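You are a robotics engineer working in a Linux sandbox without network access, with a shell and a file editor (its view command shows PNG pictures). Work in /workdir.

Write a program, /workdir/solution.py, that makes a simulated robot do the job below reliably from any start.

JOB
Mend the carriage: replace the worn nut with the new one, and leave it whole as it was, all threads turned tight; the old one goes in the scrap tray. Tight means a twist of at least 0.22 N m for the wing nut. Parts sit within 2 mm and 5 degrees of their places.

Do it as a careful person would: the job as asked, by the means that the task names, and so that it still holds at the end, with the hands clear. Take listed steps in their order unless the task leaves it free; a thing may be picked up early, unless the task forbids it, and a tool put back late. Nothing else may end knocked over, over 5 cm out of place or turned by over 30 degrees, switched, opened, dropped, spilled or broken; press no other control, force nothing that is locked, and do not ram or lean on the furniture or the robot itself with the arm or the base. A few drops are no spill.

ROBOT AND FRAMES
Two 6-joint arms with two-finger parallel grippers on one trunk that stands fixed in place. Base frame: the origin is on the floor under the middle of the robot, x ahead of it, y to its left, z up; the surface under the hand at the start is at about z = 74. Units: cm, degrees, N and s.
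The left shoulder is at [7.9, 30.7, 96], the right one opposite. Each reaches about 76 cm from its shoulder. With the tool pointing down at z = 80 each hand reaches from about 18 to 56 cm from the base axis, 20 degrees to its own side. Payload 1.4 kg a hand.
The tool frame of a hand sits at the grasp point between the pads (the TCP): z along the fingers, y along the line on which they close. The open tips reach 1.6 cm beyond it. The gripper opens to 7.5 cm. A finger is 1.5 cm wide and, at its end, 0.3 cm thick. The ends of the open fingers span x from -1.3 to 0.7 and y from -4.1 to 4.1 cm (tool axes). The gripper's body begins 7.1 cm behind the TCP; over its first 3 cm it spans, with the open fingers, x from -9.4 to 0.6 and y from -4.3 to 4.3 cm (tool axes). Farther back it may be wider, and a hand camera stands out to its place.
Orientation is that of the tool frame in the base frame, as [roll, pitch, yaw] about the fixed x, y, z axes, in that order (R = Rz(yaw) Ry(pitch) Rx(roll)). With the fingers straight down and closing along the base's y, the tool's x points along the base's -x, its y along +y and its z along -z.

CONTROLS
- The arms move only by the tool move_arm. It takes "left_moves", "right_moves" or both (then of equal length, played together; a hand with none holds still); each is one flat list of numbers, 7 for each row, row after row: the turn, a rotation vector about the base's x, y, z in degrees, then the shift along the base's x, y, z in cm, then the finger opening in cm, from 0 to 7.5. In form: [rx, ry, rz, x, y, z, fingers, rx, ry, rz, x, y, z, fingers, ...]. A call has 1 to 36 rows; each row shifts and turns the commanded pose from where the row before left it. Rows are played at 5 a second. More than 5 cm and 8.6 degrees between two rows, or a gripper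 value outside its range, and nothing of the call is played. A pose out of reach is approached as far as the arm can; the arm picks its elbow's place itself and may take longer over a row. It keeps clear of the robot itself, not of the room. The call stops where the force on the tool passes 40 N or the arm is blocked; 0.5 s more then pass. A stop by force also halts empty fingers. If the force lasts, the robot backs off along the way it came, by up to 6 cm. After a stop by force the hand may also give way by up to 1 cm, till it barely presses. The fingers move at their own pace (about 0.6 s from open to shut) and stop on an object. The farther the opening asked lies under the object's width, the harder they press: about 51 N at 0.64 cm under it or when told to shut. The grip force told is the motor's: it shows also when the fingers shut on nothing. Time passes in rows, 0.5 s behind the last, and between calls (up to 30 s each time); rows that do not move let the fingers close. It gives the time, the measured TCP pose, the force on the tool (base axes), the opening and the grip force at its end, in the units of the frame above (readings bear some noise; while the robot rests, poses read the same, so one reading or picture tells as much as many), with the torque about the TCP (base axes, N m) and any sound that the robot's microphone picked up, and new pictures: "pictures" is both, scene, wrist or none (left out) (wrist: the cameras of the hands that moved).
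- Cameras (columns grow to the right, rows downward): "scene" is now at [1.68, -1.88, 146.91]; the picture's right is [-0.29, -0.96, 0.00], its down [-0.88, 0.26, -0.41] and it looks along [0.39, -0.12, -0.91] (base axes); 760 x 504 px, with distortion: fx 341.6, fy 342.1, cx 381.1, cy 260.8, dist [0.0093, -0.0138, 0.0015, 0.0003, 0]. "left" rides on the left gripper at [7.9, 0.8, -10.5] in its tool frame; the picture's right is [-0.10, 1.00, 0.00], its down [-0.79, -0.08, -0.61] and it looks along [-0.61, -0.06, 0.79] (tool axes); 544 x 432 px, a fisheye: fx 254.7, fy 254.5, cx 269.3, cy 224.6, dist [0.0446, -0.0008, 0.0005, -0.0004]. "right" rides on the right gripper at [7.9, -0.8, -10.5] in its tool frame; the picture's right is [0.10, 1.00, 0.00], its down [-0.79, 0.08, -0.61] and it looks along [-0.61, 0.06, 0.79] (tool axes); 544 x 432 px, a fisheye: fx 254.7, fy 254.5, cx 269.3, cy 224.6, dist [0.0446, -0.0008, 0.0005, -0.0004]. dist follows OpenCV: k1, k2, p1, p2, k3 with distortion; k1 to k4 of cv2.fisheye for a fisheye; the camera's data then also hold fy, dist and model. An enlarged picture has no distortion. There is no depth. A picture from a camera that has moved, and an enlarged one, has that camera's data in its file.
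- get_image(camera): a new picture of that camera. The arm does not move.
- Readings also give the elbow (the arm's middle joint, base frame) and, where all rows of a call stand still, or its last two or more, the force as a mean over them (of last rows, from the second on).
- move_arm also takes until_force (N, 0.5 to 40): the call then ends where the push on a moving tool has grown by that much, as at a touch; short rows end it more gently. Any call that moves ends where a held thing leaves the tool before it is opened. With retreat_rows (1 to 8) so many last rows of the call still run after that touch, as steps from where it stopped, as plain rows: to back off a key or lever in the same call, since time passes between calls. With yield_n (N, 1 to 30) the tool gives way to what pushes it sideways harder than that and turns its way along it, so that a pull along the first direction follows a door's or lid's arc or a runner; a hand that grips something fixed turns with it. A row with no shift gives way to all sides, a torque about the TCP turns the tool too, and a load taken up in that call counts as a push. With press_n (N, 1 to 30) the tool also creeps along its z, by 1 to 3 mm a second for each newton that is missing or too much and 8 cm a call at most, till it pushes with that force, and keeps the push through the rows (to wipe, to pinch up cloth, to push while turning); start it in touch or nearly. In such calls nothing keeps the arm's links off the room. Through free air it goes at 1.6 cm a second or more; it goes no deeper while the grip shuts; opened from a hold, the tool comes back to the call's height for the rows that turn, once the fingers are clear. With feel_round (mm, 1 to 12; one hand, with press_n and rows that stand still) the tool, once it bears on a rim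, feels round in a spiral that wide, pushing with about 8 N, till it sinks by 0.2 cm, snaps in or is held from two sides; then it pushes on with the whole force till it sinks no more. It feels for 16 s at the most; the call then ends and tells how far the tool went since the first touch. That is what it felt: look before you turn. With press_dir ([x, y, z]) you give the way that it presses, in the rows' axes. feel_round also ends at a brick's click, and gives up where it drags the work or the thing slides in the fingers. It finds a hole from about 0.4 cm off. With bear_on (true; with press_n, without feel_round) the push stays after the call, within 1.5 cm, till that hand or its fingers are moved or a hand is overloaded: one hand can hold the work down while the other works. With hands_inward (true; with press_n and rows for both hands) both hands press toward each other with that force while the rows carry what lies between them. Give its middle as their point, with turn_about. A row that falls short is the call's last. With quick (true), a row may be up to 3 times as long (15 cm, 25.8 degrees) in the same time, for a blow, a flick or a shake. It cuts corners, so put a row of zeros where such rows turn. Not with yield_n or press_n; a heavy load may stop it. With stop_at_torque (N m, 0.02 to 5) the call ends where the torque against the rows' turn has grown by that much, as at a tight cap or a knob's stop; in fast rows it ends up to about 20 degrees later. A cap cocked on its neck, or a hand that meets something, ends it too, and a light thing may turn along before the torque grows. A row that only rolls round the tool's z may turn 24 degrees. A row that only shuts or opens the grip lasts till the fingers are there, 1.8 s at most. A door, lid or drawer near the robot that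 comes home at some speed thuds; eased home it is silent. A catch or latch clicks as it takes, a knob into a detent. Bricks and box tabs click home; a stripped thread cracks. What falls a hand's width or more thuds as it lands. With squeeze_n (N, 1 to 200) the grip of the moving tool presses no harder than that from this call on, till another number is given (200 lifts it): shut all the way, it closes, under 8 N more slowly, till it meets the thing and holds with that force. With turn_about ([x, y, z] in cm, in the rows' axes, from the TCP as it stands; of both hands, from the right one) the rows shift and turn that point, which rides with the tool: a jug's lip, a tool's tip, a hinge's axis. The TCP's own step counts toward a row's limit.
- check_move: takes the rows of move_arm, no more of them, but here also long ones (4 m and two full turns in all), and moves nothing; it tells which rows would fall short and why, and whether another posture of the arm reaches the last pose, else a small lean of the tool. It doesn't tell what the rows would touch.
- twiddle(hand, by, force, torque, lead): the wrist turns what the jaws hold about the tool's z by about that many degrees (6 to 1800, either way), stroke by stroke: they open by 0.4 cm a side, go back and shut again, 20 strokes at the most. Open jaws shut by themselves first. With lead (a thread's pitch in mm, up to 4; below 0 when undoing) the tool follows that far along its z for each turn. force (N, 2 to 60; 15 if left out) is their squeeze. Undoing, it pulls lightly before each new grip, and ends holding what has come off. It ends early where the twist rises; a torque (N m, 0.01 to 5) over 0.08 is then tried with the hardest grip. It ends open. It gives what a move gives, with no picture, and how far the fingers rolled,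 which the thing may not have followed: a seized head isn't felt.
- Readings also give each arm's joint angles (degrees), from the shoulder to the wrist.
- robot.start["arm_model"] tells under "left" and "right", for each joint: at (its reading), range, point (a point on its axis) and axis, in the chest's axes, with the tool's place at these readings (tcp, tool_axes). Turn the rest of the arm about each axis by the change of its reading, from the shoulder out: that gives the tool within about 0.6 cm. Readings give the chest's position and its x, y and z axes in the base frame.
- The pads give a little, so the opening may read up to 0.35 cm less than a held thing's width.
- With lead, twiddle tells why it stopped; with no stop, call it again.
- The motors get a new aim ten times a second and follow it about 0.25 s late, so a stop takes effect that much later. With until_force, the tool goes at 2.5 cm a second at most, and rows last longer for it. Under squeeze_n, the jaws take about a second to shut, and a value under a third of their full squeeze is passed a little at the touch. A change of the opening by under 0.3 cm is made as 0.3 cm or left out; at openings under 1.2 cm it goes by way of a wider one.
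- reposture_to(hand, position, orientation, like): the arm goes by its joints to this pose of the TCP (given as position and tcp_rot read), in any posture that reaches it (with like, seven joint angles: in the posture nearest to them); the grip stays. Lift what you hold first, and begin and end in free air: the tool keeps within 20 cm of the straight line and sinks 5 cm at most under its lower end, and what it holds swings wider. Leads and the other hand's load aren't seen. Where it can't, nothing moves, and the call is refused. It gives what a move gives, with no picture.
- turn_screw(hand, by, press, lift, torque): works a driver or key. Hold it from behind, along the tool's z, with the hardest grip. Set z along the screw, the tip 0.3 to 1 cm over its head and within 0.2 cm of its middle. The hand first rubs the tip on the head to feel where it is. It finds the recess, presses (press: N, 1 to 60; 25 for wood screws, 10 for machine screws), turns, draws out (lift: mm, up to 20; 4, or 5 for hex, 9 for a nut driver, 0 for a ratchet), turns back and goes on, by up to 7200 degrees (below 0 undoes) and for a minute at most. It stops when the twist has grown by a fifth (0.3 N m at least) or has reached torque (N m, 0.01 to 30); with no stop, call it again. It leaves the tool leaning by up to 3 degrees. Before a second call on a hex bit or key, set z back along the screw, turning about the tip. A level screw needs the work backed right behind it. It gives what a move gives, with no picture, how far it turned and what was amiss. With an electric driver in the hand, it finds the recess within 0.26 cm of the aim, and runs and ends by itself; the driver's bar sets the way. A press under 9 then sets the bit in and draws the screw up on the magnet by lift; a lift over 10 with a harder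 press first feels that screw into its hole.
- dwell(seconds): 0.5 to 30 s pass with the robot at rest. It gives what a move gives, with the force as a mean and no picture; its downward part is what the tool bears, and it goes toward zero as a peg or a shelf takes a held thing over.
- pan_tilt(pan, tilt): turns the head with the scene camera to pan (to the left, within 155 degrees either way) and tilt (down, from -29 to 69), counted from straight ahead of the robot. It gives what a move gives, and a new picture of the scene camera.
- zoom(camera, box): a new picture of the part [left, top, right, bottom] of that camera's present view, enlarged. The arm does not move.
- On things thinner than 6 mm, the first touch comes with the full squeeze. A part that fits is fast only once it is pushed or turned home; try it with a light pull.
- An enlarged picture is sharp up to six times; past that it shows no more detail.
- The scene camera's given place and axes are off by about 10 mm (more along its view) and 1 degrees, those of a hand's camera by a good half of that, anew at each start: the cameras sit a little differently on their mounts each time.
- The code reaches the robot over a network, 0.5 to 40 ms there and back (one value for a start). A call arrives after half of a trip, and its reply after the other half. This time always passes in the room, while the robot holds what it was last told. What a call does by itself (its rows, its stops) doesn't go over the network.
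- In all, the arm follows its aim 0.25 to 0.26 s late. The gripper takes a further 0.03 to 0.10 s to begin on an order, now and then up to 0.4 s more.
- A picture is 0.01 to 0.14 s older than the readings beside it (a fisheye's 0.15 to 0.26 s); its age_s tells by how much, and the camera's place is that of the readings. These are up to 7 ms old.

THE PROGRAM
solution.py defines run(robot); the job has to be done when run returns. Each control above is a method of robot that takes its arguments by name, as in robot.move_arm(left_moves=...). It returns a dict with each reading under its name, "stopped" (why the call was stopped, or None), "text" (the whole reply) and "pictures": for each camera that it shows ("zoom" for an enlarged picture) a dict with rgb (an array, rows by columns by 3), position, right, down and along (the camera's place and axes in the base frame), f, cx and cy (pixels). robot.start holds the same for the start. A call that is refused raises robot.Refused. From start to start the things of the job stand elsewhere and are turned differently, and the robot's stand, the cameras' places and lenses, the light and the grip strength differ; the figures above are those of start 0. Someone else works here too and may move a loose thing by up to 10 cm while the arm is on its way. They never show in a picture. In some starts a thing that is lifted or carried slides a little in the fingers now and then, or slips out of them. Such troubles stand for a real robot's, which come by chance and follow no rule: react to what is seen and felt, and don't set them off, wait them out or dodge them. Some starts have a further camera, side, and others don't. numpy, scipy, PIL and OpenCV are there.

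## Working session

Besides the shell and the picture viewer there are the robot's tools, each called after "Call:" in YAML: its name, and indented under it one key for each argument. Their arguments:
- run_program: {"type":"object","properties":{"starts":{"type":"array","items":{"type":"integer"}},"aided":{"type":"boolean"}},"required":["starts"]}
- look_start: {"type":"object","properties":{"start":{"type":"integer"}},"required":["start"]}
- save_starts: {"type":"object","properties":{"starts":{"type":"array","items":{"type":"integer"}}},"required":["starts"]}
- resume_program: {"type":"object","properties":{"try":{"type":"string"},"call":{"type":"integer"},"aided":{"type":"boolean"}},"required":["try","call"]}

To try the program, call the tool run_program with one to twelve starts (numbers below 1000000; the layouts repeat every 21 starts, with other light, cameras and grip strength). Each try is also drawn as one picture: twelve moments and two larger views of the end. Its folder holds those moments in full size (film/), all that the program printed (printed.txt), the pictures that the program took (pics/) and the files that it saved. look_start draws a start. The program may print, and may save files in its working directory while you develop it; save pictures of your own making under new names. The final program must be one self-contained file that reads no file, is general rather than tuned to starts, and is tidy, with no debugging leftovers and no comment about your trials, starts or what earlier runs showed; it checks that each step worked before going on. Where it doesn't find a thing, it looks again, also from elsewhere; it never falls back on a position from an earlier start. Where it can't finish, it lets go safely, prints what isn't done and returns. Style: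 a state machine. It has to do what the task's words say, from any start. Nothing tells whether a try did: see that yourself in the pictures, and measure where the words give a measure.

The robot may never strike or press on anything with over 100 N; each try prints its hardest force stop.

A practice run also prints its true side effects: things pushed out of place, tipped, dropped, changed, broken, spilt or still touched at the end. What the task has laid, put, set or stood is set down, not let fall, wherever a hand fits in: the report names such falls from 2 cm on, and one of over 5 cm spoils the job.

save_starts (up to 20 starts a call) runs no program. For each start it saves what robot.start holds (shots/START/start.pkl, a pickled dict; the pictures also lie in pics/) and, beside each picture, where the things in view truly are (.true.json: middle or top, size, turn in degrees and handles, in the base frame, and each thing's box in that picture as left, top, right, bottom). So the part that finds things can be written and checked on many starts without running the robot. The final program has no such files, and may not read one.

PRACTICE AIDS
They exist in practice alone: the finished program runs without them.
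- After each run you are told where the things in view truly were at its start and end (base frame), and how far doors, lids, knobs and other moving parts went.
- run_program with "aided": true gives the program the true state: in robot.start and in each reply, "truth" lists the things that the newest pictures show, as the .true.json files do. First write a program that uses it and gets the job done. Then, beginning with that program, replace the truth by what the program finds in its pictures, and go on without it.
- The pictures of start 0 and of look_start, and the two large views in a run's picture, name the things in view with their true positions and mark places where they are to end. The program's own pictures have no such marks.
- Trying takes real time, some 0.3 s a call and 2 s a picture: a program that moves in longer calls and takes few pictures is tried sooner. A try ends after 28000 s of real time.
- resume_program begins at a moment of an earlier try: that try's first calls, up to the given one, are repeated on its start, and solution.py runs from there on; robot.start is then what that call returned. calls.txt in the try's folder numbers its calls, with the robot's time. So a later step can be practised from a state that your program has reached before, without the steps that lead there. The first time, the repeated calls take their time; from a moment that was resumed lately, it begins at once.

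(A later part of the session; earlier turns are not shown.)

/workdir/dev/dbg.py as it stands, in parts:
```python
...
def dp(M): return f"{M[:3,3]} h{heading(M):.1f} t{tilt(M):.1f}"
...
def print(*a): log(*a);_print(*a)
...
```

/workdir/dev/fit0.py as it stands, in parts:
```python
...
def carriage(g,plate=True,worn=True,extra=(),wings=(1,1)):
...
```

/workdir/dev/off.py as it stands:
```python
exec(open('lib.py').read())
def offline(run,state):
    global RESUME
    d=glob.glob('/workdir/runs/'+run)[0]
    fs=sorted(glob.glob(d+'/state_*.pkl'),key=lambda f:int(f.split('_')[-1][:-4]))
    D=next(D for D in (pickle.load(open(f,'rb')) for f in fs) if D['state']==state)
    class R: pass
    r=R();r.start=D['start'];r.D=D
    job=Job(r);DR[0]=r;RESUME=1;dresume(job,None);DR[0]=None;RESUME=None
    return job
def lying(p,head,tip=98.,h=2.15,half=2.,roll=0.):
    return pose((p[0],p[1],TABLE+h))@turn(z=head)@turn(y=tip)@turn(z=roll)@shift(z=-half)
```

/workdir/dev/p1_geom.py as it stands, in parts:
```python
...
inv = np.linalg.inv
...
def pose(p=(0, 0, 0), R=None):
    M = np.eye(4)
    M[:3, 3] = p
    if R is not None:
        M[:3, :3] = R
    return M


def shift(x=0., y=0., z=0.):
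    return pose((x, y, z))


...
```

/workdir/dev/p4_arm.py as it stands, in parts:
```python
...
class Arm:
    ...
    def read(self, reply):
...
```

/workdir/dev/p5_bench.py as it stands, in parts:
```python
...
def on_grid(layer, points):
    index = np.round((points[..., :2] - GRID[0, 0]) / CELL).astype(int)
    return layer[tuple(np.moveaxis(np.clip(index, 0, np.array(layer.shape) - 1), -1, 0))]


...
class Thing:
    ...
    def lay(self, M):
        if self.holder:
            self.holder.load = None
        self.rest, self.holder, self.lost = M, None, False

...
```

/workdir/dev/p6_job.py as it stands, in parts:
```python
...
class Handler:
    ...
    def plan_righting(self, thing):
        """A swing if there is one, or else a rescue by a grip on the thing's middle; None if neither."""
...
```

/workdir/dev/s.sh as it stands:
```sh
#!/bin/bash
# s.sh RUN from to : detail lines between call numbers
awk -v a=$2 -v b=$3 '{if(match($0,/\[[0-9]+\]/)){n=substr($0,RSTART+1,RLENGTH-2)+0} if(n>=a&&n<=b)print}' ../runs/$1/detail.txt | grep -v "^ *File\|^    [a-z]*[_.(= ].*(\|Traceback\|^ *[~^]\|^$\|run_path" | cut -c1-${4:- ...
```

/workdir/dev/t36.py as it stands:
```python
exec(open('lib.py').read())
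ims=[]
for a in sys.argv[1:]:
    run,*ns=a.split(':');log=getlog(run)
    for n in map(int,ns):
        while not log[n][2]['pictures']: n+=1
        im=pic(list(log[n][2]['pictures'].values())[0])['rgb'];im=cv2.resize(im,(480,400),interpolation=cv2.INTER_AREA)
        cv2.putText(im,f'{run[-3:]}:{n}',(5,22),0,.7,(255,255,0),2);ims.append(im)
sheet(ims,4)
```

Call:
run_program:
  starts: [302,304,307,309,310,312,316,318]
  aided: true

```text
start 302: the program ran to its end; ended at 1954 s after 1475 calls; force stops 0; side effects: none; picture: runs/063_start302/film.png
truly, at the start (base frame, cm): new nut middle [43.2, 28.9, 76.0], turned -153.0 degrees; keeper plate middle [48.5, 2.0, 78.4], turned -90.0 degrees; wing nut middle [48.5, 8.4, 79.9], turned -90.0 degrees; wing nut middle [48.5, -4.4, 79.9], turned -90.0 degrees; worn nut middle [48.5, 2.0, 79.2], turned -90.0 degrees; scrap tray top [51.0, -34.0, 74.4], turned -93.0 degrees; leaflet middle [72.1, 9.7, 87.3], turned -88.0 degrees
truly, at the end (base frame, cm): new nut middle [48.5, 2.0, 79.2], turned -90.0 degrees; keeper plate middle [48.5, 2.0, 78.4], turned -90.0 degrees; wing nut middle [39.9, -6.0, 75.1], turned -168.0 degrees; worn nut middle [51.5, -34.0, 76.4], turned -138.0 degrees; scrap tray top [51.0, -34.0, 74.4], turned -93.0 degrees; scrap tray middle [51.0, -34.0, 75.4], turned -93.0 degrees; leaflet middle [72.1, 9.7, 87.3], turned -88.0 degrees
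OK   worn nut 399..410 from [-3.01 -0.44  6.51] h-0.0 t2.0 | [-0.26  0.03  3.66] h-0.1 t11.0
OK   worn nut 468..519 from [-10.38   1.32   3.36] h-0.8 t1.4 | [-9.13  1.42  0.81] h-90.5 t0.6
OK   worn nut 548..603 from [-9.77 -1.39  4.99] h-89.9 t1.2 | [-9.32 -0.58  0.99] h-177.6 t0.1
OK   new nut 659..719 from [-5.65  5.12  7.52] h-11.3 t1.6 | [-8.54  7.81  0.69] h-16.7 t0.3
OK   new nut 736..783 from [-0.45  0.11  6.24] h-0.6 t1.8 | [-4.54  1.86  3.68] h0.6 t121.6 > [-12.95  16.97   0.  ] h56.6 t0.0
OK   new nut 799..849 from [-2.04  0.73  6.2 ] h3.4 t1.6 | [-5.57  3.54  2.63] h16.2 t81.1 > [-14.57  15.52   0.  ] h51.9 t0.0
OK   new nut 865..929 from [-5.47  3.16  8.2 ] h11.1 t1.7 | [-7.33  4.45  0.56] h1.8 t14.5
OK   keeper plate 1005..1050 from [-8.15 -0.69  7.51] h-0.1 t1.0 | [-6.97 -0.27  0.57] h-0.8 t15.4
OK   keeper plate 1076..1084 from [-8.04  0.06  7.52] h-0.1 t0.8 | [-7.66  0.33  0.  ] h-1.7 t0.0
OK   keeper plate 1139..1147 from [-2.92 -1.15  9.59] h0.0 t1.1 | [-7.6  -1.87  0.  ] h-0.0 t0.0
  setback the wing nut is not where it was 1290
OK   wing nut 1319..1330 from [ 0.5  -6.91  7.85] h141.1 t0.6 | [  9.04 -11.18   0.  ] h152.4 t0.0
OK   wing nut 1378..1436 from [ 0.13 -6.11  7.97] h140.1 t1.0 | [-1.61 -5.72  4.71] h138.2 t2.2
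OK   wing nut 1462..1475 from [-10.59  -8.31   1.79] h102.9 t0.4 | [-8.51 -8.02  0.  ] h102.2 t0.0
STOPPED

start 304: the program ran to its end; ended at 2504 s after 1554 calls; force stops 0; side effects: none; picture: runs/063_start304/film.png
truly, at the start (base frame, cm): new nut middle [34.6, 28.8, 76.0], turned 73.0 degrees; keeper plate middle [48.5, 12.0, 78.4], turned -90.0 degrees; wing nut middle [48.5, 18.4, 79.9], turned -90.0 degrees; wing nut middle [48.5, 5.6, 79.9], turned -90.0 degrees; worn nut middle [48.5, 12.0, 79.2], turned -90.0 degrees; scrap tray top [51.0, -24.0, 74.4], turned -93.0 degrees; scrap tray middle [51.0, -24.0, 75.4], turned -93.0 degrees
truly, at the end (base frame, cm): new nut middle [48.5, 12.0, 79.2], turned -90.0 degrees; keeper plate middle [48.5, 12.0, 78.4], turned -90.0 degrees; wing nut middle [43.9, 19.9, 76.3], turned -15.0 degrees; wing nut middle [48.3, -4.9, 75.1], turned -38.0 degrees; worn nut middle [51.5, -24.1, 76.4], turned 113.0 degrees; scrap tray top [51.0, -24.0, 74.4], turned -93.0 degrees; leaflet middle [76.7, 4.1, 87.3], turned -85.0 degrees; scrap tray middle [51.0, -24.0, 75.4], turned -93.0 degrees
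  setback in recover the worn nut did not come up with the hand 424
OK   worn nut 392..485 from [-6.54 -0.1   6.52] h-0.2 t1.8 | [-6.33 -6.06  2.66] h9.5 t93.2 > [-6.45 -6.28  2.6 ] h63.2 t104.0 > [-20.81   0.79   0.  ] h-64.0 t0.0
OK   worn nut 506..558 from [-9.85  1.1   4.47] h-41.7 t1.1 | [-6.41  0.76  0.9 ] h-130.6 t17.9
OK   worn nut 583..594 from [-3.18  0.54  6.07] h-123.0 t0.6 | [-0.38 -0.02  3.65] h0.1 t11.1
OK   new nut 685..766 from [ 0.46 -0.09  6.11] h-0.2 t1.4 | [-7.56 10.4   2.63] h61.4 t105.8 > [-21.28   0.43   0.  ] h-90.7 t0.0
OK   new nut 782..829 from [-0.84 -0.25  5.85] h-2.8 t1.2 | [-6.06  3.    2.48] h53.6 t105.0 > [-22.22   0.34   0.  ] h-58.3 t0.0
OK   new nut 846..900 from [-6.3  -0.33  6.17] h-10.6 t1.6 | [-9.31  1.19  0.5 ] h-11.3 t12.7
OK   new nut 919..935 from [-6.16 -0.08  5.77] h-7.9 t1.4 | [-8.21 -0.22  0.  ] h-11.6 t0.0
OK   keeper plate 1000..1008 from [ 0.41 -0.1   9.23] h0.0 t1.1 | [-8.86  0.87  0.  ] h-11.3 t0.0
OK   keeper plate 1063..1071 from [-7.82  2.56  7.25] h0.2 t1.5 | [-10.11   2.13   0.  ] h0.4 t0.0
OK   keeper plate 1095..1103 from [-6.69  2.7   7.68] h-0.1 t0.7 | [-12.52   2.57   0.  ] h16.4 t0.0
  setback in recover the wing nut was not found 1350
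  setback in recover the wing nut is not where it was 1377
OK   wing nut 1228..1401 from [-7.66  8.36  6.41] h-106.4 t0.2 | [  7.97 -31.32   4.61] h-120.8 t143.6 > [-4.53 10.68  0.  ] h-105.7 t0.0
  setback the wing nut is not where it was 1408
  setback in recover the wing nut is not where it was 1522
  setback in recover the wing nut cannot be reached 1544
  setback in recover the wing nut cannot be reached 1545
  setback in recover the wing nut cannot be reached 1546
  setback the wing nut cannot be reached 1546
  setback in recover the wing nut cannot be reached 1547
  setback in recover the wing nut cannot be reached 1548
  setback in recover the wing nut cannot be reached 1549
  setback in recover the wing nut cannot be reached 1550
  setback the wing nut cannot be reached 1550
  setback in recover the wing nut cannot be reached 1551
  setback in recover the wing nut cannot be reached 1552
  setback in recover the wing nut cannot be reached 1553
  setback in recover the wing nut cannot be reached 1554
STOPPED

start 307: the program ran to its end; ended at 2997 s after 1984 calls; force stops 0; side effects: none; picture: runs/063_start307/film.png
truly, at the start (base frame, cm): new nut middle [58.5, 35.0, 76.0], turned -6.0 degrees; keeper plate middle [48.5, 2.0, 78.4], turned -90.0 degrees; wing nut middle [48.5, 8.4, 79.9], turned -90.0 degrees; wing nut middle [48.5, -4.4, 79.9], turned -90.0 degrees; worn nut middle [48.5, 2.0, 79.2], turned -90.0 degrees; scrap tray top [51.0, -34.0, 74.4], turned -93.0 degrees; scrap tray middle [51.0, -34.0, 75.4], turned -93.0 degrees
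truly, at the end (base frame, cm): new nut middle [48.5, 2.0, 79.2], turned -90.0 degrees; keeper plate middle [48.5, 2.0, 78.4], turned -90.0 degrees; wing nut middle [43.6, 10.0, 76.3], turned 169.0 degrees; wing nut middle [47.1, -14.1, 75.1], turned -158.0 degrees; worn nut middle [51.4, -34.1, 76.4], turned -69.0 degrees; scrap tray top [51.0, -34.0, 74.4], turned -93.0 degrees; scrap tray middle [51.0, -34.0, 75.4], turned -93.0 degrees
OK   worn nut 376..426 from [-8.6   1.13  6.7 ] h0.4 t1.3 | [-7.57  0.67  2.84] h46.1 t89.9 > [-14.36  14.67   0.  ] h44.4 t0.0
OK   worn nut 448..503 from [-5.49 -2.57  6.24] h44.1 t1.3 | [-2.5  -1.34  4.12] h-50.9 t0.3
OK   worn nut 532..583 from [-2.75 -0.63  6.35] h-43.9 t1.5 | [-1.57 -0.28  3.78] h-135.9 t17.1
OK   new nut 645..725 from [1.74 0.98 9.47] h-177.7 t3.2 | [14.5   1.13  2.71] h-155.1 t100.3 > [-14.02  12.41   1.38] h-94.4 t95.4 > [-19.27   9.92   0.  ] h26.3 t0.0
OK   new nut 740..791 from [ 0.65 -0.63  6.19] h0.0 t2.0 | [-1.65  0.12  3.91] h19.9 t18.6
OK   new nut 808..860 from [-1.44  2.68  8.23] h6.0 t2.2 | [-4.29  5.92  1.15] h-169.6 t0.3
OK   new nut 877..946 from [-2.02  0.61  6.24] h-179.2 t1.9 | [-6.    3.72  2.54] h149.3 t91.8 > [-14.55  14.45   0.  ] h-124.9 t0.0
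OK   keeper plate 1020..1028 from [-7.67 -1.17  8.65] h-0.3 t0.7 | [-10.83  -0.48   0.  ] h5.6 t0.0
OK   keeper plate 1052..1060 from [-5.95 -0.71  9.21] h-0.3 t0.6 | [-8.04  0.6   0.  ] h-3.2 t0.0
OK   keeper plate 1123..1178 from [-8.01 -0.87  7.47] h-0.6 t0.9 | [-7.69 -0.26  0.54] h-3.3 t14.7
  setback in recover the wing nut is not where it was 1333
  setback in recover the wing nut is not where it was 1392
OK   wing nut 1266..1428 from [-7.81  4.99  6.48] h-102.8 t0.3 | [-6.72  3.81  0.77] h-148.7 t118.8 > [-14.62  10.72   0.95] h-152.0 t116.5 > [-14.67  10.73   1.13] h-155.4 t115.3 > [-12.6  -16.3    0.95] h-52.9 t99.7 > [-12.57 -16.29   0.93] h-53.6 t101.5 > [-19.39 -16.01   0.  ] h115.7 t0.0
OK   wing nut 1446..1460 from [-4.96  3.01  7.47] h127.5 t0.9 | [-7.17  1.25  0.  ] h126.7 t0.0
OK   wing nut 1517..1530 from [-4.28  2.97  9.24] h-177.8 t1.0 | [-5.91  2.03  0.  ] h172.1 t0.0
  setback in recover the wing nut was not found 1710
  setback in recover the wing nut was not found 1831
  setback in recover the wing nut is not where it was 1860
  setback in recover the wing nut was not found 1984
FAIL wing nut 1590..1984 from [-7.74  8.61  6.34] h77.0 t0.6 | [ -4.72 -32.64   0.57] h106.2 t49.9
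STOPPED

start 309: the program ran to its end; ended at 2436 s after 1637 calls; force stops 0; side effects: none; picture: runs/063_start309/film.png
truly, at the start (base frame, cm): new nut middle [39.9, 21.7, 76.0], turned 148.0 degrees; keeper plate middle [53.5, 7.0, 78.4], turned -90.0 degrees; wing nut middle [53.5, 13.4, 79.9], turned -90.0 degrees; wing nut middle [53.5, 0.6, 79.9], turned -90.0 degrees; worn nut middle [53.5, 7.0, 79.2], turned -90.0 degrees; scrap tray top [56.0, -29.0, 74.4], turned -93.0 degrees; scrap tray middle [56.0, -29.0, 75.4], turned -93.0 degrees
truly, at the end (base frame, cm): new nut middle [53.5, 6.9, 79.2], turned -90.0 degrees; keeper plate middle [44.9, 5.6, 75.0], turned -75.0 degrees; wing nut middle [49.2, 23.8, 75.1], turned -6.0 degrees; wing nut middle [29.9, 11.3, 74.7], turned 52.0 degrees; worn nut middle [56.3, -29.0, 76.4], turned -141.0 degrees; scrap tray top [56.0, -29.0, 74.4], turned -93.0 degrees
OK   worn nut 501..517 from [-8.24 -2.48  6.57] h0.3 t2.2 | [-9.45 -1.4   0.  ] h-86.2 t0.0
OK   worn nut 542..558 from [-8.28  0.82  6.63] h-86.4 t2.3 | [-7.8  -1.78  0.  ] h-176.4 t0.0
OK   worn nut 582..598 from [-9.87 -4.29  4.91] h-176.5 t2.4 | [-9.47 -3.12  0.  ] h93.6 t0.0
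OK   new nut 659..756 from [-1.54  0.67  6.32] h4.5 t2.2 | [-13.27   6.44   2.54] h13.0 t101.4 > [-18.96 -21.46   0.  ] h29.8 t0.0
  setback in recover the new nut was not found 920
OK   new nut 773..1091 from [-5.59 -4.07  7.48] h3.9 t3.1 | [-10.56  -7.95   2.66] h8.8 t105.1 > [-28.3    5.75   0.  ] h-83.7 t0.0
OK   new nut 1107..1123 from [-6.93  0.6   6.06] h-22.4 t2.0 | [-10.67   1.61   0.  ] h-29.5 t0.0
  setback in recover the wing nut has been moved 1168
OK   new nut 1140..1208 from [ 1.17 -0.87  7.21] h-0.4 t3.7 | [-1.65  0.06  3.9 ] h-0.9 t18.0
OK   keeper plate 1277..1285 from [-3.67 -0.55  9.26] h0.2 t1.1 | [-8.12 -0.69  0.  ] h-3.9 t0.0
OK   keeper plate 1337..1348 from [-0.15 -0.14  9.36] h0.1 t1.2 | [-8.4  -1.62  0.  ] h15.7 t0.0
  setback the keeper plate is not where it was 1354
  setback in step the keeper plate is not where it was 1368
  setback in step the keeper plate is not where it was 1381
  setback in step the keeper plate is not where it was 1394
OK   wing nut 1418..1513 from [ 0.33 -6.11  8.12] h129.6 t1.4 | [-7.26 -6.57  2.81] h160.1 t127.5 > [-20.71   4.54   1.17] h-124.8 t119.5 > [-19.22 -20.29   0.  ] h-72.3 t0.0
  setback in recover the left hand is held off its way 1560
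  setback in recover the wing nut is not where it was 1568
  setback in recover the left arm was stopped: out of reach 1621
  setback in recover the grip on the wing nut missed 1637
FAIL wing nut 1533..1637 from [-7.87 -6.7   2.85] h-49.8 t0.5 | [-10.91  -6.45   0.91] h-120.9 t33.8 > [-10.28  -6.6    1.09] h174.3 t115.5 > [-20.82   4.45   0.82] h-162.3 t114.8
STOPPED

start 310: the program ran to its end; ended at 1732 s after 1280 calls; force stops 0; side effects: none; picture: runs/063_start310/film.png
truly, at the start (base frame, cm): new nut middle [41.7, 32.1, 76.0], turned -178.0 degrees; keeper plate middle [48.5, 12.0, 78.4], turned -90.0 degrees; wing nut middle [48.5, 18.4, 79.9], turned -90.0 degrees; wing nut middle [48.5, 5.6, 79.9], turned -90.0 degrees; worn nut middle [48.5, 12.0, 79.2], turned -90.0 degrees; scrap tray top [51.0, -24.0, 74.4], turned -93.0 degrees; scrap tray middle [51.0, -24.0, 75.4], turned -93.0 degrees
truly, at the end (base frame, cm): new nut middle [48.5, 12.1, 79.2], turned -90.0 degrees; keeper plate middle [48.5, 12.0, 78.4], turned -90.0 degrees; wing nut middle [35.7, -8.4, 75.1], turned 139.0 degrees; wing nut middle [34.8, 3.5, 74.8], turned 173.0 degrees; worn nut middle [51.6, -24.0, 76.4], turned -103.0 degrees; scrap tray top [51.0, -24.0, 74.4], turned -93.0 degrees; scrap tray middle [51.0, -24.0, 75.4], turned -93.0 degrees
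take_off_plate: the left arm was stopped: stopped in row 7 (left hand): the held thing left the tool; the commanded pose is now the measured one
  at call 355
recover: the keeper plate slipped out of the fingers
OK   worn nut 388..436 from [-3.92 -1.93  6.05] h0.3 t1.5 | [-1.4  -1.49  4.05] h-5.0 t0.5
OK   worn nut 461..477 from [-10.09   1.47   4.83] h-4.7 t1.3 | [-9.35  1.16  0.  ] h55.5 t0.0
OK   worn nut 500..511 from [-2.9  -1.01  6.26] h63.4 t1.5 | [-0.29 -0.06  3.63] h0.3 t10.7
  setback the new nut is not where it was 595
OK   new nut 624..675 from [0.79 0.48 8.06] h-179.6 t1.5 | [-1.    2.81  4.  ] h-171.6 t0.3
OK   new nut 693..775 from [-1.6   2.52  7.99] h-179.0 t1.6 | [-4.95 15.89  2.36] h-75.4 t101.4 > [-22.76   6.2    0.  ] h-49.6 t0.0
OK   new nut 792..808 from [-2.22 -0.03  5.7 ] h-3.7 t1.0 | [-8.05  0.08  0.  ] h-12.9 t0.0
OK   keeper plate 876..884 from [-1.29 -0.59  9.09] h1.0 t1.4 | [-9.75 -1.06  0.  ] h-25.2 t0.0
OK   keeper plate 904..912 from [-2.51 -0.47  9.88] h-7.4 t2.4 | [-10.     2.52   0.  ] h-19.7 t0.0
OK   keeper plate 930..979 from [-5.6   1.14  9.09] h-12.2 t0.9 | [-8.17  2.03  0.61] h-9.7 t10.4
  setback in recover the left arm was stopped: stopped in row 8 (left hand): the held thing left the tool; the commanded pose is now the measured one 1084
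OK   wing nut 1056..1097 from [ 0.03 -6.48  7.29] h-122.7 t0.4 | [ -5.9  -13.91   0.73] h-95.8 t60.5 > [-11.78  10.81   0.  ] h-82.7 t0.0
OK   wing nut 1113..1126 from [-3.53 -4.03  7.58] h-110.7 t1.0 | [-6.96 -1.32  0.  ] h-105.2 t0.0
  setback in recover the wing nut is not where it was 1170
OK   wing nut 1143..1184 from [-3.23 -3.93  9.21] h-106.0 t1.2 | [ -2.91 -32.03   1.08] h-171.4 t40.5 > [-14.83  -1.69   0.  ] h96.3 t0.0
OK   wing nut 1202..1280 from [-3.1  -5.57  7.56] h69.4 t0.9 | [-6.49 -8.73  0.74] h-33.3 t83.2 > [-16.55 -24.22   0.76] h16.0 t89.5 > [-12.8  -20.42   0.  ] h48.9 t0.0
STOPPED

start 312: the program ran to its end; ended at 1938 s after 1465 calls; force stops 0; side effects: none; picture: runs/063_start312/film.png
truly, at the start (base frame, cm): new nut middle [60.4, 13.3, 76.0], turned 80.0 degrees; keeper plate middle [48.5, 12.0, 78.4], turned -90.0 degrees; wing nut middle [48.5, 18.4, 79.9], turned -90.0 degrees; wing nut middle [48.5, 5.6, 79.9], turned -90.0 degrees; worn nut middle [48.5, 12.0, 79.2], turned -90.0 degrees; scrap tray top [51.0, -24.0, 74.4], turned -93.0 degrees; scrap tray middle [51.0, -24.0, 75.4], turned -93.0 degrees
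truly, at the end (base frame, cm): new nut middle [48.5, 12.0, 79.2], turned 90.0 degrees; keeper plate middle [48.5, 11.9, 78.4], turned -90.0 degrees; wing nut middle [48.8, 29.4, 75.1], turned 1.0 degrees; wing nut middle [49.7, 2.9, 76.3], turned -157.0 degrees; worn nut middle [51.3, -24.0, 76.4], turned 95.0 degrees; scrap tray top [51.0, -24.0, 74.4], turned -93.0 degrees; scrap tray middle [51.0, -24.0, 75.4], turned -93.0 degrees; leaflet middle [79.3, 5.7, 87.3], turned -93.0 degrees
OK   worn nut 419..475 from [-4.75  0.77  5.95] h0.2 t1.8 | [-1.42  0.04  3.78] h-89.4 t16.4
OK   worn nut 500..511 from [-2.93 -0.58  6.08] h-89.3 t1.2 | [-0.27  0.02  3.61] h0.2 t11.0
OK   worn nut 569..613 from [-8.58  1.74  5.94] h-1.4 t0.8 | [-9.22 -0.31  2.87] h9.3 t108.1 > [-21.12  -0.24   0.  ] h-178.5 t0.0
OK   new nut 678..731 from [ 1.25 -0.46  7.45] h-0.5 t2.9 | [2.04 0.02 3.9 ] h-4.3 t21.5
OK   new nut 752..805 from [ 0.28 -0.61  6.81] h0.1 t1.3 | [-1.04 -2.2   4.01] h3.1 t0.3
OK   new nut 825..876 from [ 0.21 -1.25  7.85] h1.3 t2.1 | [-1.6  -3.86  4.02] h5.3 t0.3
OK   new nut 897..961 from [-1.03 -3.81  8.69] h5.7 t1.9 | [-22.05  -6.92   2.56] h-12.5 t107.1 > [-22.13   0.83   0.  ] h-163.0 t0.0
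  setback in step the new nut is not where it was 966
OK   keeper plate 1052..1060 from [-6.15 -0.41  9.19] h-0.6 t0.7 | [-8.66 -0.25  0.  ] h-1.1 t0.0
OK   keeper plate 1117..1162 from [-4.47  1.48  8.99] h-0.5 t0.9 | [-6.01  0.46  0.77] h-0.3 t19.8
OK   keeper plate 1189..1242 from [-4.26 -1.86  9.15] h-0.2 t0.9 | [-8.31 -1.93  0.56] h8.0 t14.3
OK   wing nut 1321..1335 from [ 0.1  -8.1   7.44] h-122.1 t0.4 | [  2.72 -14.99   0.  ] h-112.2 t0.0
  setback in recover the wing nut is not where it was 1385
  setback in recover the wing nut is not where it was 1417
  setback in recover the wing nut is not where it was 1448
  setback in recover the wing nut is not where it was 1465
FAIL wing nut 1357..1465 from [ 0.96 -7.43  8.12] h-53.5 t1.0 | [ -2.63 -32.56   0.63] h3.1 t61.9 > [ -3.27 -36.85   0.4 ] h-15.0 t0.0 > [ -3.05 -34.23   0.4 ] h20.3 t0.0 > [ -3.09 -34.59   0.4 ] h18.5 t0.0
STOPPED

start 316: the program ran to its end; ended at 2781 s after 1877 calls; force stops 0; side effects: carriage wing1 is still touched; picture: runs/063_start316/film.png
truly, at the start (base frame, cm): new nut middle [50.1, 30.9, 76.0], turned -16.0 degrees; keeper plate middle [48.5, -8.0, 78.4], turned -90.0 degrees; wing nut middle [48.5, -1.6, 79.9], turned -90.0 degrees; wing nut middle [48.5, -14.4, 79.9], turned -90.0 degrees; worn nut middle [48.5, -8.0, 79.2], turned -90.0 degrees; scrap tray top [51.0, -44.0, 74.4], turned -93.0 degrees; scrap tray middle [51.0, -44.0, 75.4], turned -93.0 degrees
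truly, at the end (base frame, cm): new nut middle [48.5, -7.9, 79.2], turned 90.0 degrees; keeper plate middle [48.5, -7.9, 78.4], turned -90.0 degrees; wing nut middle [45.7, -15.5, 76.0], turned 101.0 degrees; wing nut middle [42.2, -41.8, 89.3], turned -171.0 degrees; worn nut middle [51.6, -44.4, 76.4], turned 138.0 degrees; scrap tray top [51.0, -44.0, 74.4], turned -93.0 degrees; scrap tray middle [51.0, -44.0, 75.4], turned -93.0 degrees
OK   worn nut 467..482 from [ 1.26 -3.53  8.29] h-4.8 t2.2 | [ 0.22 -0.12  3.86] h-95.4 t11.3
OK   worn nut 544..679 from [  1.83 -14.69   7.32] h-113.4 t2.4 | [  7.06 -15.65   2.46] h-163.2 t97.2 > [-20.94  -4.98   0.  ] h-158.6 t0.0
OK   worn nut 700..759 from [ 0.61 -5.35  8.36] h178.0 t1.2 | [ 0.   -1.14  4.36] h115.5 t18.4
OK   new nut 824..840 from [1.75 8.05 8.86] h-164.3 t3.0 | [ 0.38 14.44  0.  ] h-161.0 t0.0
OK   new nut 867..908 from [1.11 8.08 9.27] h-170.3 t3.4 | [ 0.66 14.97  2.43] h-166.6 t101.9 > [-13.7   19.81   0.  ] h155.5 t0.0
OK   new nut 931..974 from [-0.65  0.89  6.84] h179.3 t1.8 | [-12.53   8.44   3.84] h169.8 t131.9 > [-21.5   -2.82   0.  ] h139.3 t0.0
OK   new nut 992..1040 from [-2.43  0.33  5.87] h177.0 t1.2 | [-8.57  2.42  2.5 ] h-145.5 t90.6 > [-13.65  19.87   0.  ] h95.0 t0.0
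OK   keeper plate 1106..1114 from [-2.79 -0.89  9.31] h0.9 t0.7 | [-10.69  -1.5    0.  ] h-3.4 t0.0
OK   keeper plate 1138..1146 from [-5.69  2.55  9.36] h0.2 t0.8 | [-9.79  0.1   0.  ] h15.1 t0.0
OK   keeper plate 1171..1225 from [-7.71 -1.71  9.23] h-0.6 t1.6 | [-7.56  0.54  0.6 ] h-4.8 t12.0
OK   wing nut 1305..1319 from [ -0.07 -11.09   7.44] h105.1 t0.4 | [ -0.25 -13.34   0.  ] h101.9 t0.0
OK   wing nut 1381..1392 from [-4.48 -4.55  7.56] h110.4 t0.6 | [-12.88   9.06   0.  ] h117.4 t0.0
OK   wing nut 1452..1463 from [-2.9  -6.43  7.12] h110.1 t0.5 | [ -6.59 -13.13   0.  ] h108.3 t0.0
  setback in recover the wing nut is not where it was 1502
  setback in recover the wing nut has been moved 1576
  setback in recover the wing nut was not found 1737
  setback in recover the wing nut was not found 1877
FAIL wing nut 1478..1877 from [-0.44 -6.82  8.  ] h109.9 t0.9 | [ -2.94 -36.74   2.61] h21.8 t152.1 > [-1.4  -5.96  4.77] h-70.4 t0.6
STOPPED

start 318: the program ran to its end; ended at 1841 s after 1237 calls; force stops 0; side effects: none; picture: runs/063_start318/film.png
truly, at the start (base frame, cm): new nut middle [52.7, 20.8, 76.0], turned -151.0 degrees; keeper plate middle [48.5, -3.0, 78.4], turned -90.0 degrees; wing nut middle [48.5, 3.4, 79.9], turned -90.0 degrees; worn nut middle [48.5, -3.0, 79.2], turned -90.0 degrees; scrap tray top [51.0, -39.0, 74.4], turned -93.0 degrees; scrap tray middle [51.0, -39.0, 75.4], turned -93.0 degrees
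truly, at the end (base frame, cm): new nut middle [58.7, 3.2, 76.2], turned -95.0 degrees; keeper plate middle [36.9, -2.4, 74.4], turned -90.0 degrees; wing nut middle [44.5, 13.9, 75.1], turned -25.0 degrees; wing nut middle [49.1, -20.4, 75.1], turned -167.0 degrees; worn nut middle [51.3, -39.1, 76.4], turned -145.0 degrees; scrap tray top [51.0, -39.0, 74.4], turned -93.0 degrees; scrap tray middle [51.0, -39.0, 75.4], turned -93.0 degrees
OK   worn nut 398..448 from [ 0.97 -7.47  8.45] h-9.0 t1.8 | [-0.59 -2.78  4.07] h-95.7 t0.5
OK   worn nut 472..529 from [ 0.34 -3.4   8.23] h-99.5 t0.8 | [-1.33 -0.18  3.95] h164.0 t14.7
OK   worn nut 553..606 from [ 0.72 -5.54  8.39] h157.9 t1.5 | [-0.23 -2.23  4.19] h61.3 t12.6
OK   new nut 664..677 from [2.1  5.28 9.18] h-14.2 t2.9 | [ 5.62 24.38  0.  ] h-25.7 t0.0
  setback in recover the new nut was not found 839
  setback in recover the new nut was not found 981
  setback in recover the new nut was not found 1097
  setback in recover the new nut was not found 1237
FAIL new nut 696..1237 from [1.54 1.55 8.96] h-2.2 t3.0 | 
STOPPED
```

```bash
cd /workdir/dev; ./s.sh 063_start318 696 840 190 | grep -v "l carriage\|r carriage" | head -50; echo -----; ./s.sh 063_start309 1337 1400 190 | head -50
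```

```text
  [702] r keeper plate 136 1.00 [-11.54   0.67  -0.  ] h0.2 t0.2  [([36.9, -2.4, 74.4], -90.0, 0)]
  [707] r new nut 30 0.29 [-0.9   0.21  3.26] h0.2 t6.8  [([58.7, 3.2, 76.2], -95.0, 102)]
  [708] r new nut 30 0.28 [11.14  7.26  0.08] h80.2 t1.2  [([58.7, 3.2, 76.2], -95.0, 102)]
  [709] r new nut 66 0.61 [8.66 7.04 1.28] h-64.8 t58.0  [([58.7, 3.2, 76.2], -95.0, 102)]
  [710] r new nut 35 0.41 [-2.75  0.66  0.77] h0.5 t7.4  [([58.7, 3.2, 76.2], -95.0, 102)]
  [711] r new nut 37 0.36 [-0.89 -1.57  4.02] h-1.1 t3.6  [([58.7, 3.2, 76.2], -95.0, 102)]
  [716] r new nut 26 0.31 [-0.88  0.82  2.94] h1.6 t4.5  [([58.7, 3.2, 76.2], -95.0, 102)]
  [717] r new nut 31 0.28 [11.91  6.95 -0.37] h-95.5 t0.6  [([58.7, 3.2, 76.2], -95.0, 102)]
  [718] r new nut 51 0.48 [12.08  4.96  4.03] h15.2 t130.2  [([58.7, 3.2, 76.2], -95.0, 102)]
  [719] r new nut 31 0.31 [-3.76 -0.88  1.12] h15.6 t4.5  [([58.7, 3.2, 76.2], -95.0, 102)]
  [720] r new nut 40 0.39 [-1.65  0.16  4.01] h70.8 t1.3  [([58.7, 3.2, 76.2], -95.0, 102)]
  [725] r new nut 30 0.29 [-0.66 -1.25  3.25] h-0.2 t3.3  [([58.7, 3.2, 76.2], -95.0, 102)]
  [726] r new nut 30 0.28 [11.58  6.73  0.29] h69.6 t1.0  [([58.7, 3.2, 76.2], -95.0, 102)]
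  [727] r new nut 78 0.68 [11.99  5.7   2.75] h-90.1 t104.5  [([58.7, 3.2, 76.2], -95.0, 102)]
  [728] r new nut 34 0.44 [-2.75 -0.65  0.85] h1.2 t9.0  [([58.7, 3.2, 76.2], -95.0, 102)]
  [729] r new nut 34 0.33 [-0.72 -1.39  3.92] h0.4 t5.4  [([58.7, 3.2, 76.2], -95.0, 102)]
  [735] l new nut 55 0.49 [10.83  6.19 -0.31] h76.1 t2.0  [([58.7, 3.2, 76.2], -95.0, 102)]
  [736] l new nut 59 0.54 [11.64  6.04  3.64] h-77.4 t131.9  [([58.7, 3.2, 76.2], -95.0, 102)]
  [740] l new nut 47 0.42 [10.92  5.47 -0.12] h63.4 t1.3  [([58.7, 3.2, 76.2], -95.0, 102)]
  [741] l new nut 28 0.25 [  0.65 -25.01  -0.08] h-152.2 t0.3  [([58.7, 3.2, 76.2], -95.0, 102)]
  [742] l new nut 50 0.47 [10.28  5.24  3.67] h-88.5 t118.3  [([58.7, 3.2, 76.2], -95.0, 102)]
  [743] l new nut 57 0.54 [  0.18 -25.42   4.08] h-22.9 t156.7  [([58.7, 3.2, 76.2], -95.0, 102)]
  [751] l new nut 42 0.42 [10.62  6.68 -0.2 ] h-102.7 t1.4  [([58.7, 3.2, 76.2], -95.0, 102)]
  [752] l new nut 71 0.81 [12.15  5.79  2.65] h23.5 t105.5  [([58.7, 3.2, 76.2], -95.0, 102)]
  [757] l new nut 40 0.37 [11.05  5.54 -0.35] h75.6 t0.3  [([58.7, 3.2, 76.2], -95.0, 102)]
  [758] l new nut 67 0.61 [13.26  5.56  2.87] h-38.6 t127.3  [([58.7, 3.2, 76.2], -95.0, 102)]
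  [759] l new nut 43 0.59 [ 2.53 -4.19  1.32] h9.0 t5.5  [([58.7, 3.2, 76.2], -95.0, 102)]
  [760] l new nut 46 0.43 [ 0.95 -1.82  3.69] h-65.4 t2.5  [([58.7, 3.2, 76.2], -95.0, 102)]
  [765] l new nut 39 0.35 [12.42  6.57 -0.13] h-7.5 t0.1  [([58.7, 3.2, 76.2], -95.0, 102)]
  [766] l new nut 49 0.49 [12.2   5.21  4.11] h-39.6 t133.6  [([58.7, 3.2, 76.2], -95.0, 102)]
  [767] l new nut 33 0.40 [1.15 8.62 0.88] h106.1 t4.1  [([58.7, 3.2, 76.2], -95.0, 102)]
  [768] l new nut 38 0.36 [1.5  7.7  4.26] h88.5 t3.7  [([58.7, 3.2, 76.2], -95.0, 102)]
  [773] l new nut 36 0.33 [10.86  6.07  0.09] h-67.0 t1.1  [([58.7, 3.2, 76.2], -95.0, 102)]
  [774] l new nut 64 0.58 [12.58  5.81  3.38] h-55.7 t121.4  [([58.7, 3.2, 76.2], -95.0, 102)]
  [775] l new nut 42 0.53 [ 2.79 -4.    1.15] h4.1 t2.5  [([58.7, 3.2, 76.2], -95.0, 102)]
  [776] l new nut 52 0.49 [1.52 0.34 4.26] h-33.9 t3.5  [([58.7, 3.2, 76.2], -95.0, 102)]
  [781] l new nut 47 0.42 [10.54  6.09 -0.09] h74.2 t0.7  [([58.7, 3.2, 76.2], -95.0, 102)]
  [782] l new nut 50 0.45 [12.51  4.66  4.01] h-77.7 t138.1  [([58.7, 3.2, 76.2], -95.0, 102)]
  [786] l new nut 42 0.38 [9.53 6.81 0.08] h-1.8 t0.8  [([58.7, 3.2, 76.2], -95.0, 102)]
  [787] l new nut 65 0.59 [8.62 6.22 0.86] h74.8 t43.8  [([58.7, 3.2, 76.2], -95.0, 102)]
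  [792] l new nut 33 0.29 [11.98  5.19 -0.25] h69.5 t0.9  [([58.7, 3.2, 76.2], -95.0, 102)]
  [793] l new nut 50 0.47 [12.98  5.92  3.82] h111.9 t137.0  [([58.7, 3.2, 76.2], -95.0, 102)]
  [803] r new nut 30 0.27 [12.74  6.7   0.07] h57.8 t0.7  [([58.7, 3.2, 76.2], -95.0, 102)]
  [804] r new nut 63 0.57 [13.09  5.54  3.07] h-103.1 t123.0  [([58.7, 3.2, 76.2], -95.0, 102)]
  [809] r new nut 33 0.30 [12.05  7.09  0.1 ] h-27.4 t0.1  [([58.7, 3.2, 76.2], -95.0, 102)]
  [810] r new nut 70 0.64 [12.6   5.4   3.24] h39.1 t118.3  [([58.7, 3.2, 76.2], -95.0, 102)]
  [823] r new nut 36 0.32 [11.48  7.44 -0.08] h-63.1 t0.7  [([58.7, 3.2, 76.2], -95.0, 102)]
  [824] r new nut 71 0.66 [8.6  6.98 1.31] h-70.5 t57.4  [([58.7, 3.2, 76.2], -95.0, 102)]
  [828] r new nut 32 0.28 [12.03  7.54 -0.05] h78.9 t0.5  [([58.7, 3.2, 76.2], -95.0, 102)]
  [829] r new nut 70 0.65 [12.29  5.17  2.94] h-3.3 t114.3  [([58.7, 3.2, 76.2], -95.0, 102)]
-----
  [1344] l keeper plate 55 0.47 [ 0.15 -0.07  3.47] h0.0 t2.4  [([45.0, 5.7, 75.1], -74.0, 171)]
  [1345] l keeper plate 113 0.83 [-8.42 -1.62  0.42] h15.7 t1.5  [([45.0, 5.7, 75.1], -74.0, 171)]
  [1346] l keeper plate 102 0.75 [-8.04 -6.66  0.89] h-24.2 t74.4  [([45.0, 5.7, 75.1], -74.0, 171)]
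  [1347] l keeper plate 27 0.33 [-1.82 -4.55  1.46] h-73.8 t2.4  [([45.0, 5.7, 75.1], -74.0, 171)]
  [1348] l keeper plate 37 0.31 [-0.29 -5.58  4.01] h-1.8 t2.9  [([45.0, 5.7, 75.1], -74.0, 171)]
OK   keeper plate 1337..1348 from [-0.15 -0.14  9.36] h0.1 t1.2 | [-8.4  -1.62  0.  ] h15.7 t0.0
PLAN keeper plate None
  [1353] r keeper plate 74 0.54 [-8.48 -1.32  0.3 ] h17.2 t0.8  [([45.0, 5.7, 75.1], -74.0, 171)]
  [1354] r keeper plate 73 0.62 [-8.44 -1.3   0.23] h17.5 t0.6  [([45.0, 5.7, 75.1], -74.0, 171)]
  setback the keeper plate is not where it was 1354
  [1362] l keeper plate 59 0.51 [-0.86 -0.1   3.76] h-1.3 t2.6  [([45.0, 5.7, 75.1], -74.0, 171)]
  [1363] l keeper plate 130 0.96 [-8.63 -1.31  1.04] h16.3 t2.8  [([45.0, 5.7, 75.1], -74.0, 171)]
PLAN keeper plate None
  [1367] l keeper plate 74 0.54 [-8.48 -1.41  0.3 ] h17.1 t0.8  [([45.0, 5.7, 75.1], -74.0, 171)]
  [1368] l keeper plate 75 0.55 [-8.49 -1.41  0.31] h17.0 t0.8  [([45.0, 5.7, 75.1], -74.0, 171)]
  setback in step the keeper plate is not where it was 1368
  [1375] l keeper plate 60 0.52 [-0.98 -0.11  3.85] h-1.5 t3.4  [([45.0, 5.7, 75.1], -74.0, 171)]
  [1376] l keeper plate 130 0.96 [-8.63 -1.32  1.05] h16.3 t3.1  [([45.0, 5.7, 75.1], -74.0, 171)]
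PLAN keeper plate None
  [1380] r keeper plate 71 0.61 [-8.35 -1.22  0.22] h18.1 t0.7  [([45.0, 5.7, 75.1], -74.0, 171)]
  [1381] r keeper plate 72 0.63 [-8.34 -1.22  0.2 ] h18.9 t0.8  [([45.0, 5.7, 75.1], -74.0, 171)]
  setback in step the keeper plate is not where it was 1381
  [1389] l keeper plate 58 0.50 [-0.85 -0.07  3.69] h-1.3 t3.1  [([45.0, 5.7, 75.1], -74.0, 171)]
  [1390] l keeper plate 130 0.96 [-8.63 -1.3   1.04] h16.3 t2.9  [([45.0, 5.7, 75.1], -74.0, 171)]
PLAN keeper plate None
  [1393] l keeper plate 67 0.57 [-8.54 -1.47  0.28] h17.9 t0.7  [([45.0, 5.7, 75.1], -74.0, 171)]
  [1394] l keeper plate 68 0.58 [-8.54 -1.48  0.29] h17.9 t0.7  [([45.0, 5.7, 75.1], -74.0, 171)]
  setback in step the keeper plate is not where it was 1394
```

```bash
cd /workdir/dev; python3 t36.py 063_start318:708:715:722:730 063_start309:1346:1353:1360:1366
```

```text
(no output)
```

View /workdir/pics/m.png

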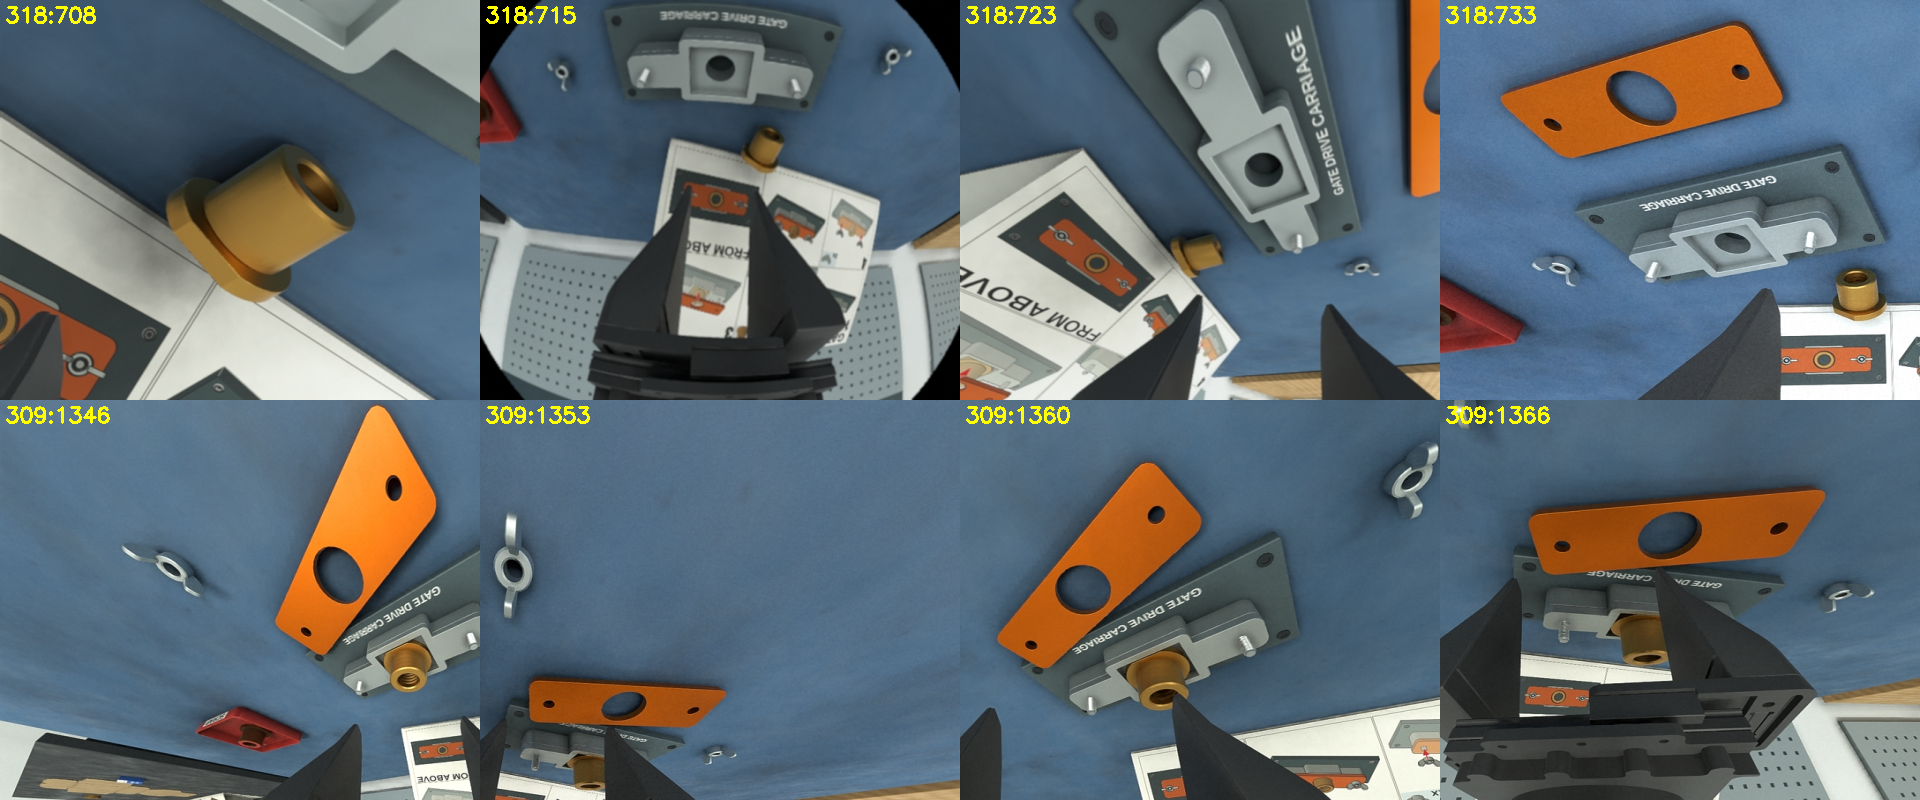

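```bash
cd /workdir/dev; sed -n 165,168p p3_models.py; grep -n "def lattice" -A6 p1_geom.py; cat t4.py | head -40; cat > t39.py <<'E'
exec(open('off.py').read())
job=offline('063_start318','scrap_worn_nut');b=job.bench;C=b.carriage.pose
b.worn.lay(b.tray.pose@shift(z=.4))
b.new.lay(lying((58.7,3.2),170,102,2.2))
print(dp(inv(C)@b.new.pose));print(job.plan_righting(b.new))
print([(x,round(float(on_grid(b.leaflet,np.array([x,3.2,0]))),1)) for x in range(55,66)])
E
python3 t39.py
```

```text
                 GREY, 4, WING_GRIPS, Grip(5.4, WING_SPAN, (0, 0, 1.6), 0.), .6)
WORN_NUT = Shape(worn_nut_edges, NUT_SOLIDS, (2.5, 2.5, 4), BROWN, 24,
                 [Grip(5.2, 3.6, (0, 0, 1.8))], Grip(6.4, 3.6, (0, 0, 2.8)))
NEW_NUT = replace(WORN_NUT, edges=new_nut_edges, tint=ORANGE)
93:def lattice(step, x, y, z=0.):
94-    """Points in a box about the origin, with these half sizes."""
95-    return np.array(list(product(*(step * np.arange(-round(h / step), round(h / step) + 1) for h in (x, y, z)))))
96-
97-
98-def sweep(limit, step):
99-    """Values up to the limit on either side of zero, the smallest first."""
# t4.py RUN:n[:k] ...  redo sightings offline with the current code and show overlays
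exec(open('lib.py').read())
import sys
LOGS={}
def starter(run,log):
    if os.path.exists('/workdir/runs/'+run+'/state_0.pkl'): return Fake(log)
    class R: start=pickle.load(open(sorted(glob.glob('/workdir/runs/*_'+run.split('_')[1]+'/state_0.pkl'))[-1],'rb'))['start']
    return R
def rebuild(run,n,k=-1):
    if run not in LOGS: LOGS[run]=(getlog(run),pickle.load(open(f'/workdir/runs/{run}/sights.pkl','rb')))
    log,S=LOGS[run];s=[s for s in S if s['n']==n][k]
    a=Arm(starter(run,log),s['side']);a.hand,a.mount,a.width=s['hand'],s['mount'],s['width']
    b=Bench();setshape(b,s['bare'])
    for t,p in zip(b.things,s['poses']):
        if p is not None: t.lay(p)
    t=b.things[s['thing']]
    if s['held']: t.holder,t.offset,a.load=a,inv(a.hand)@t.rest,t
    v=View(pic(log[n][2]['pictures']['zoom']));a.zoom=lambda *x:v
    return b,a,t,s,v,log
LAST=[None]
def dsight(bench,arm,thing,guesses,offsets,doubt,view,best): LAST[0]=best
def label(im,text): cv2.putText(im,text,(5,20),0,.6,(255,255,0),2);return im
if __name__=='__main__':
    ims=[]
    for arg in sys.argv[1:]:
        run,*n=arg.split(':');b,a,t,s,v,log=rebuild(run,*map(int,n))
        b.sight(a,t,s['guesses'],s['offsets'],s['doubt'],v);m=LAST[0]
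        ims.append(label(overlay(m) if hasattr(m,'debug') else v.rgb.astype(np.uint8),f'{arg} {m and m.count} {m and m.share:.2f}'))
    sheet(ims,3)
[12.45  6.32  2.62] h170.1 t102.0
Plan(cost=-78, arm=<__main__.Arm object at 0x7faa859fa120>, lean=48, yaw=np.float64(-7.5), goal=array([[-0.61, -0.71, -0.35, 33.84],
       [-0.61,  0.71, -0.35, 13.84],
       [ 0.5 ,  0.  , -0.87, 77.44],
       [ 0.  ,  0.  ,  0.  ,  1.  ]]))
[(55, 0.0), (56, 0.0), (57, 0.0), (58, 0.0), (59, 0.0), (60, 2.7), (61, 5.4), (62, 8.2), (63, 10.9), (64, 13.7), (65, 16.4)]
```

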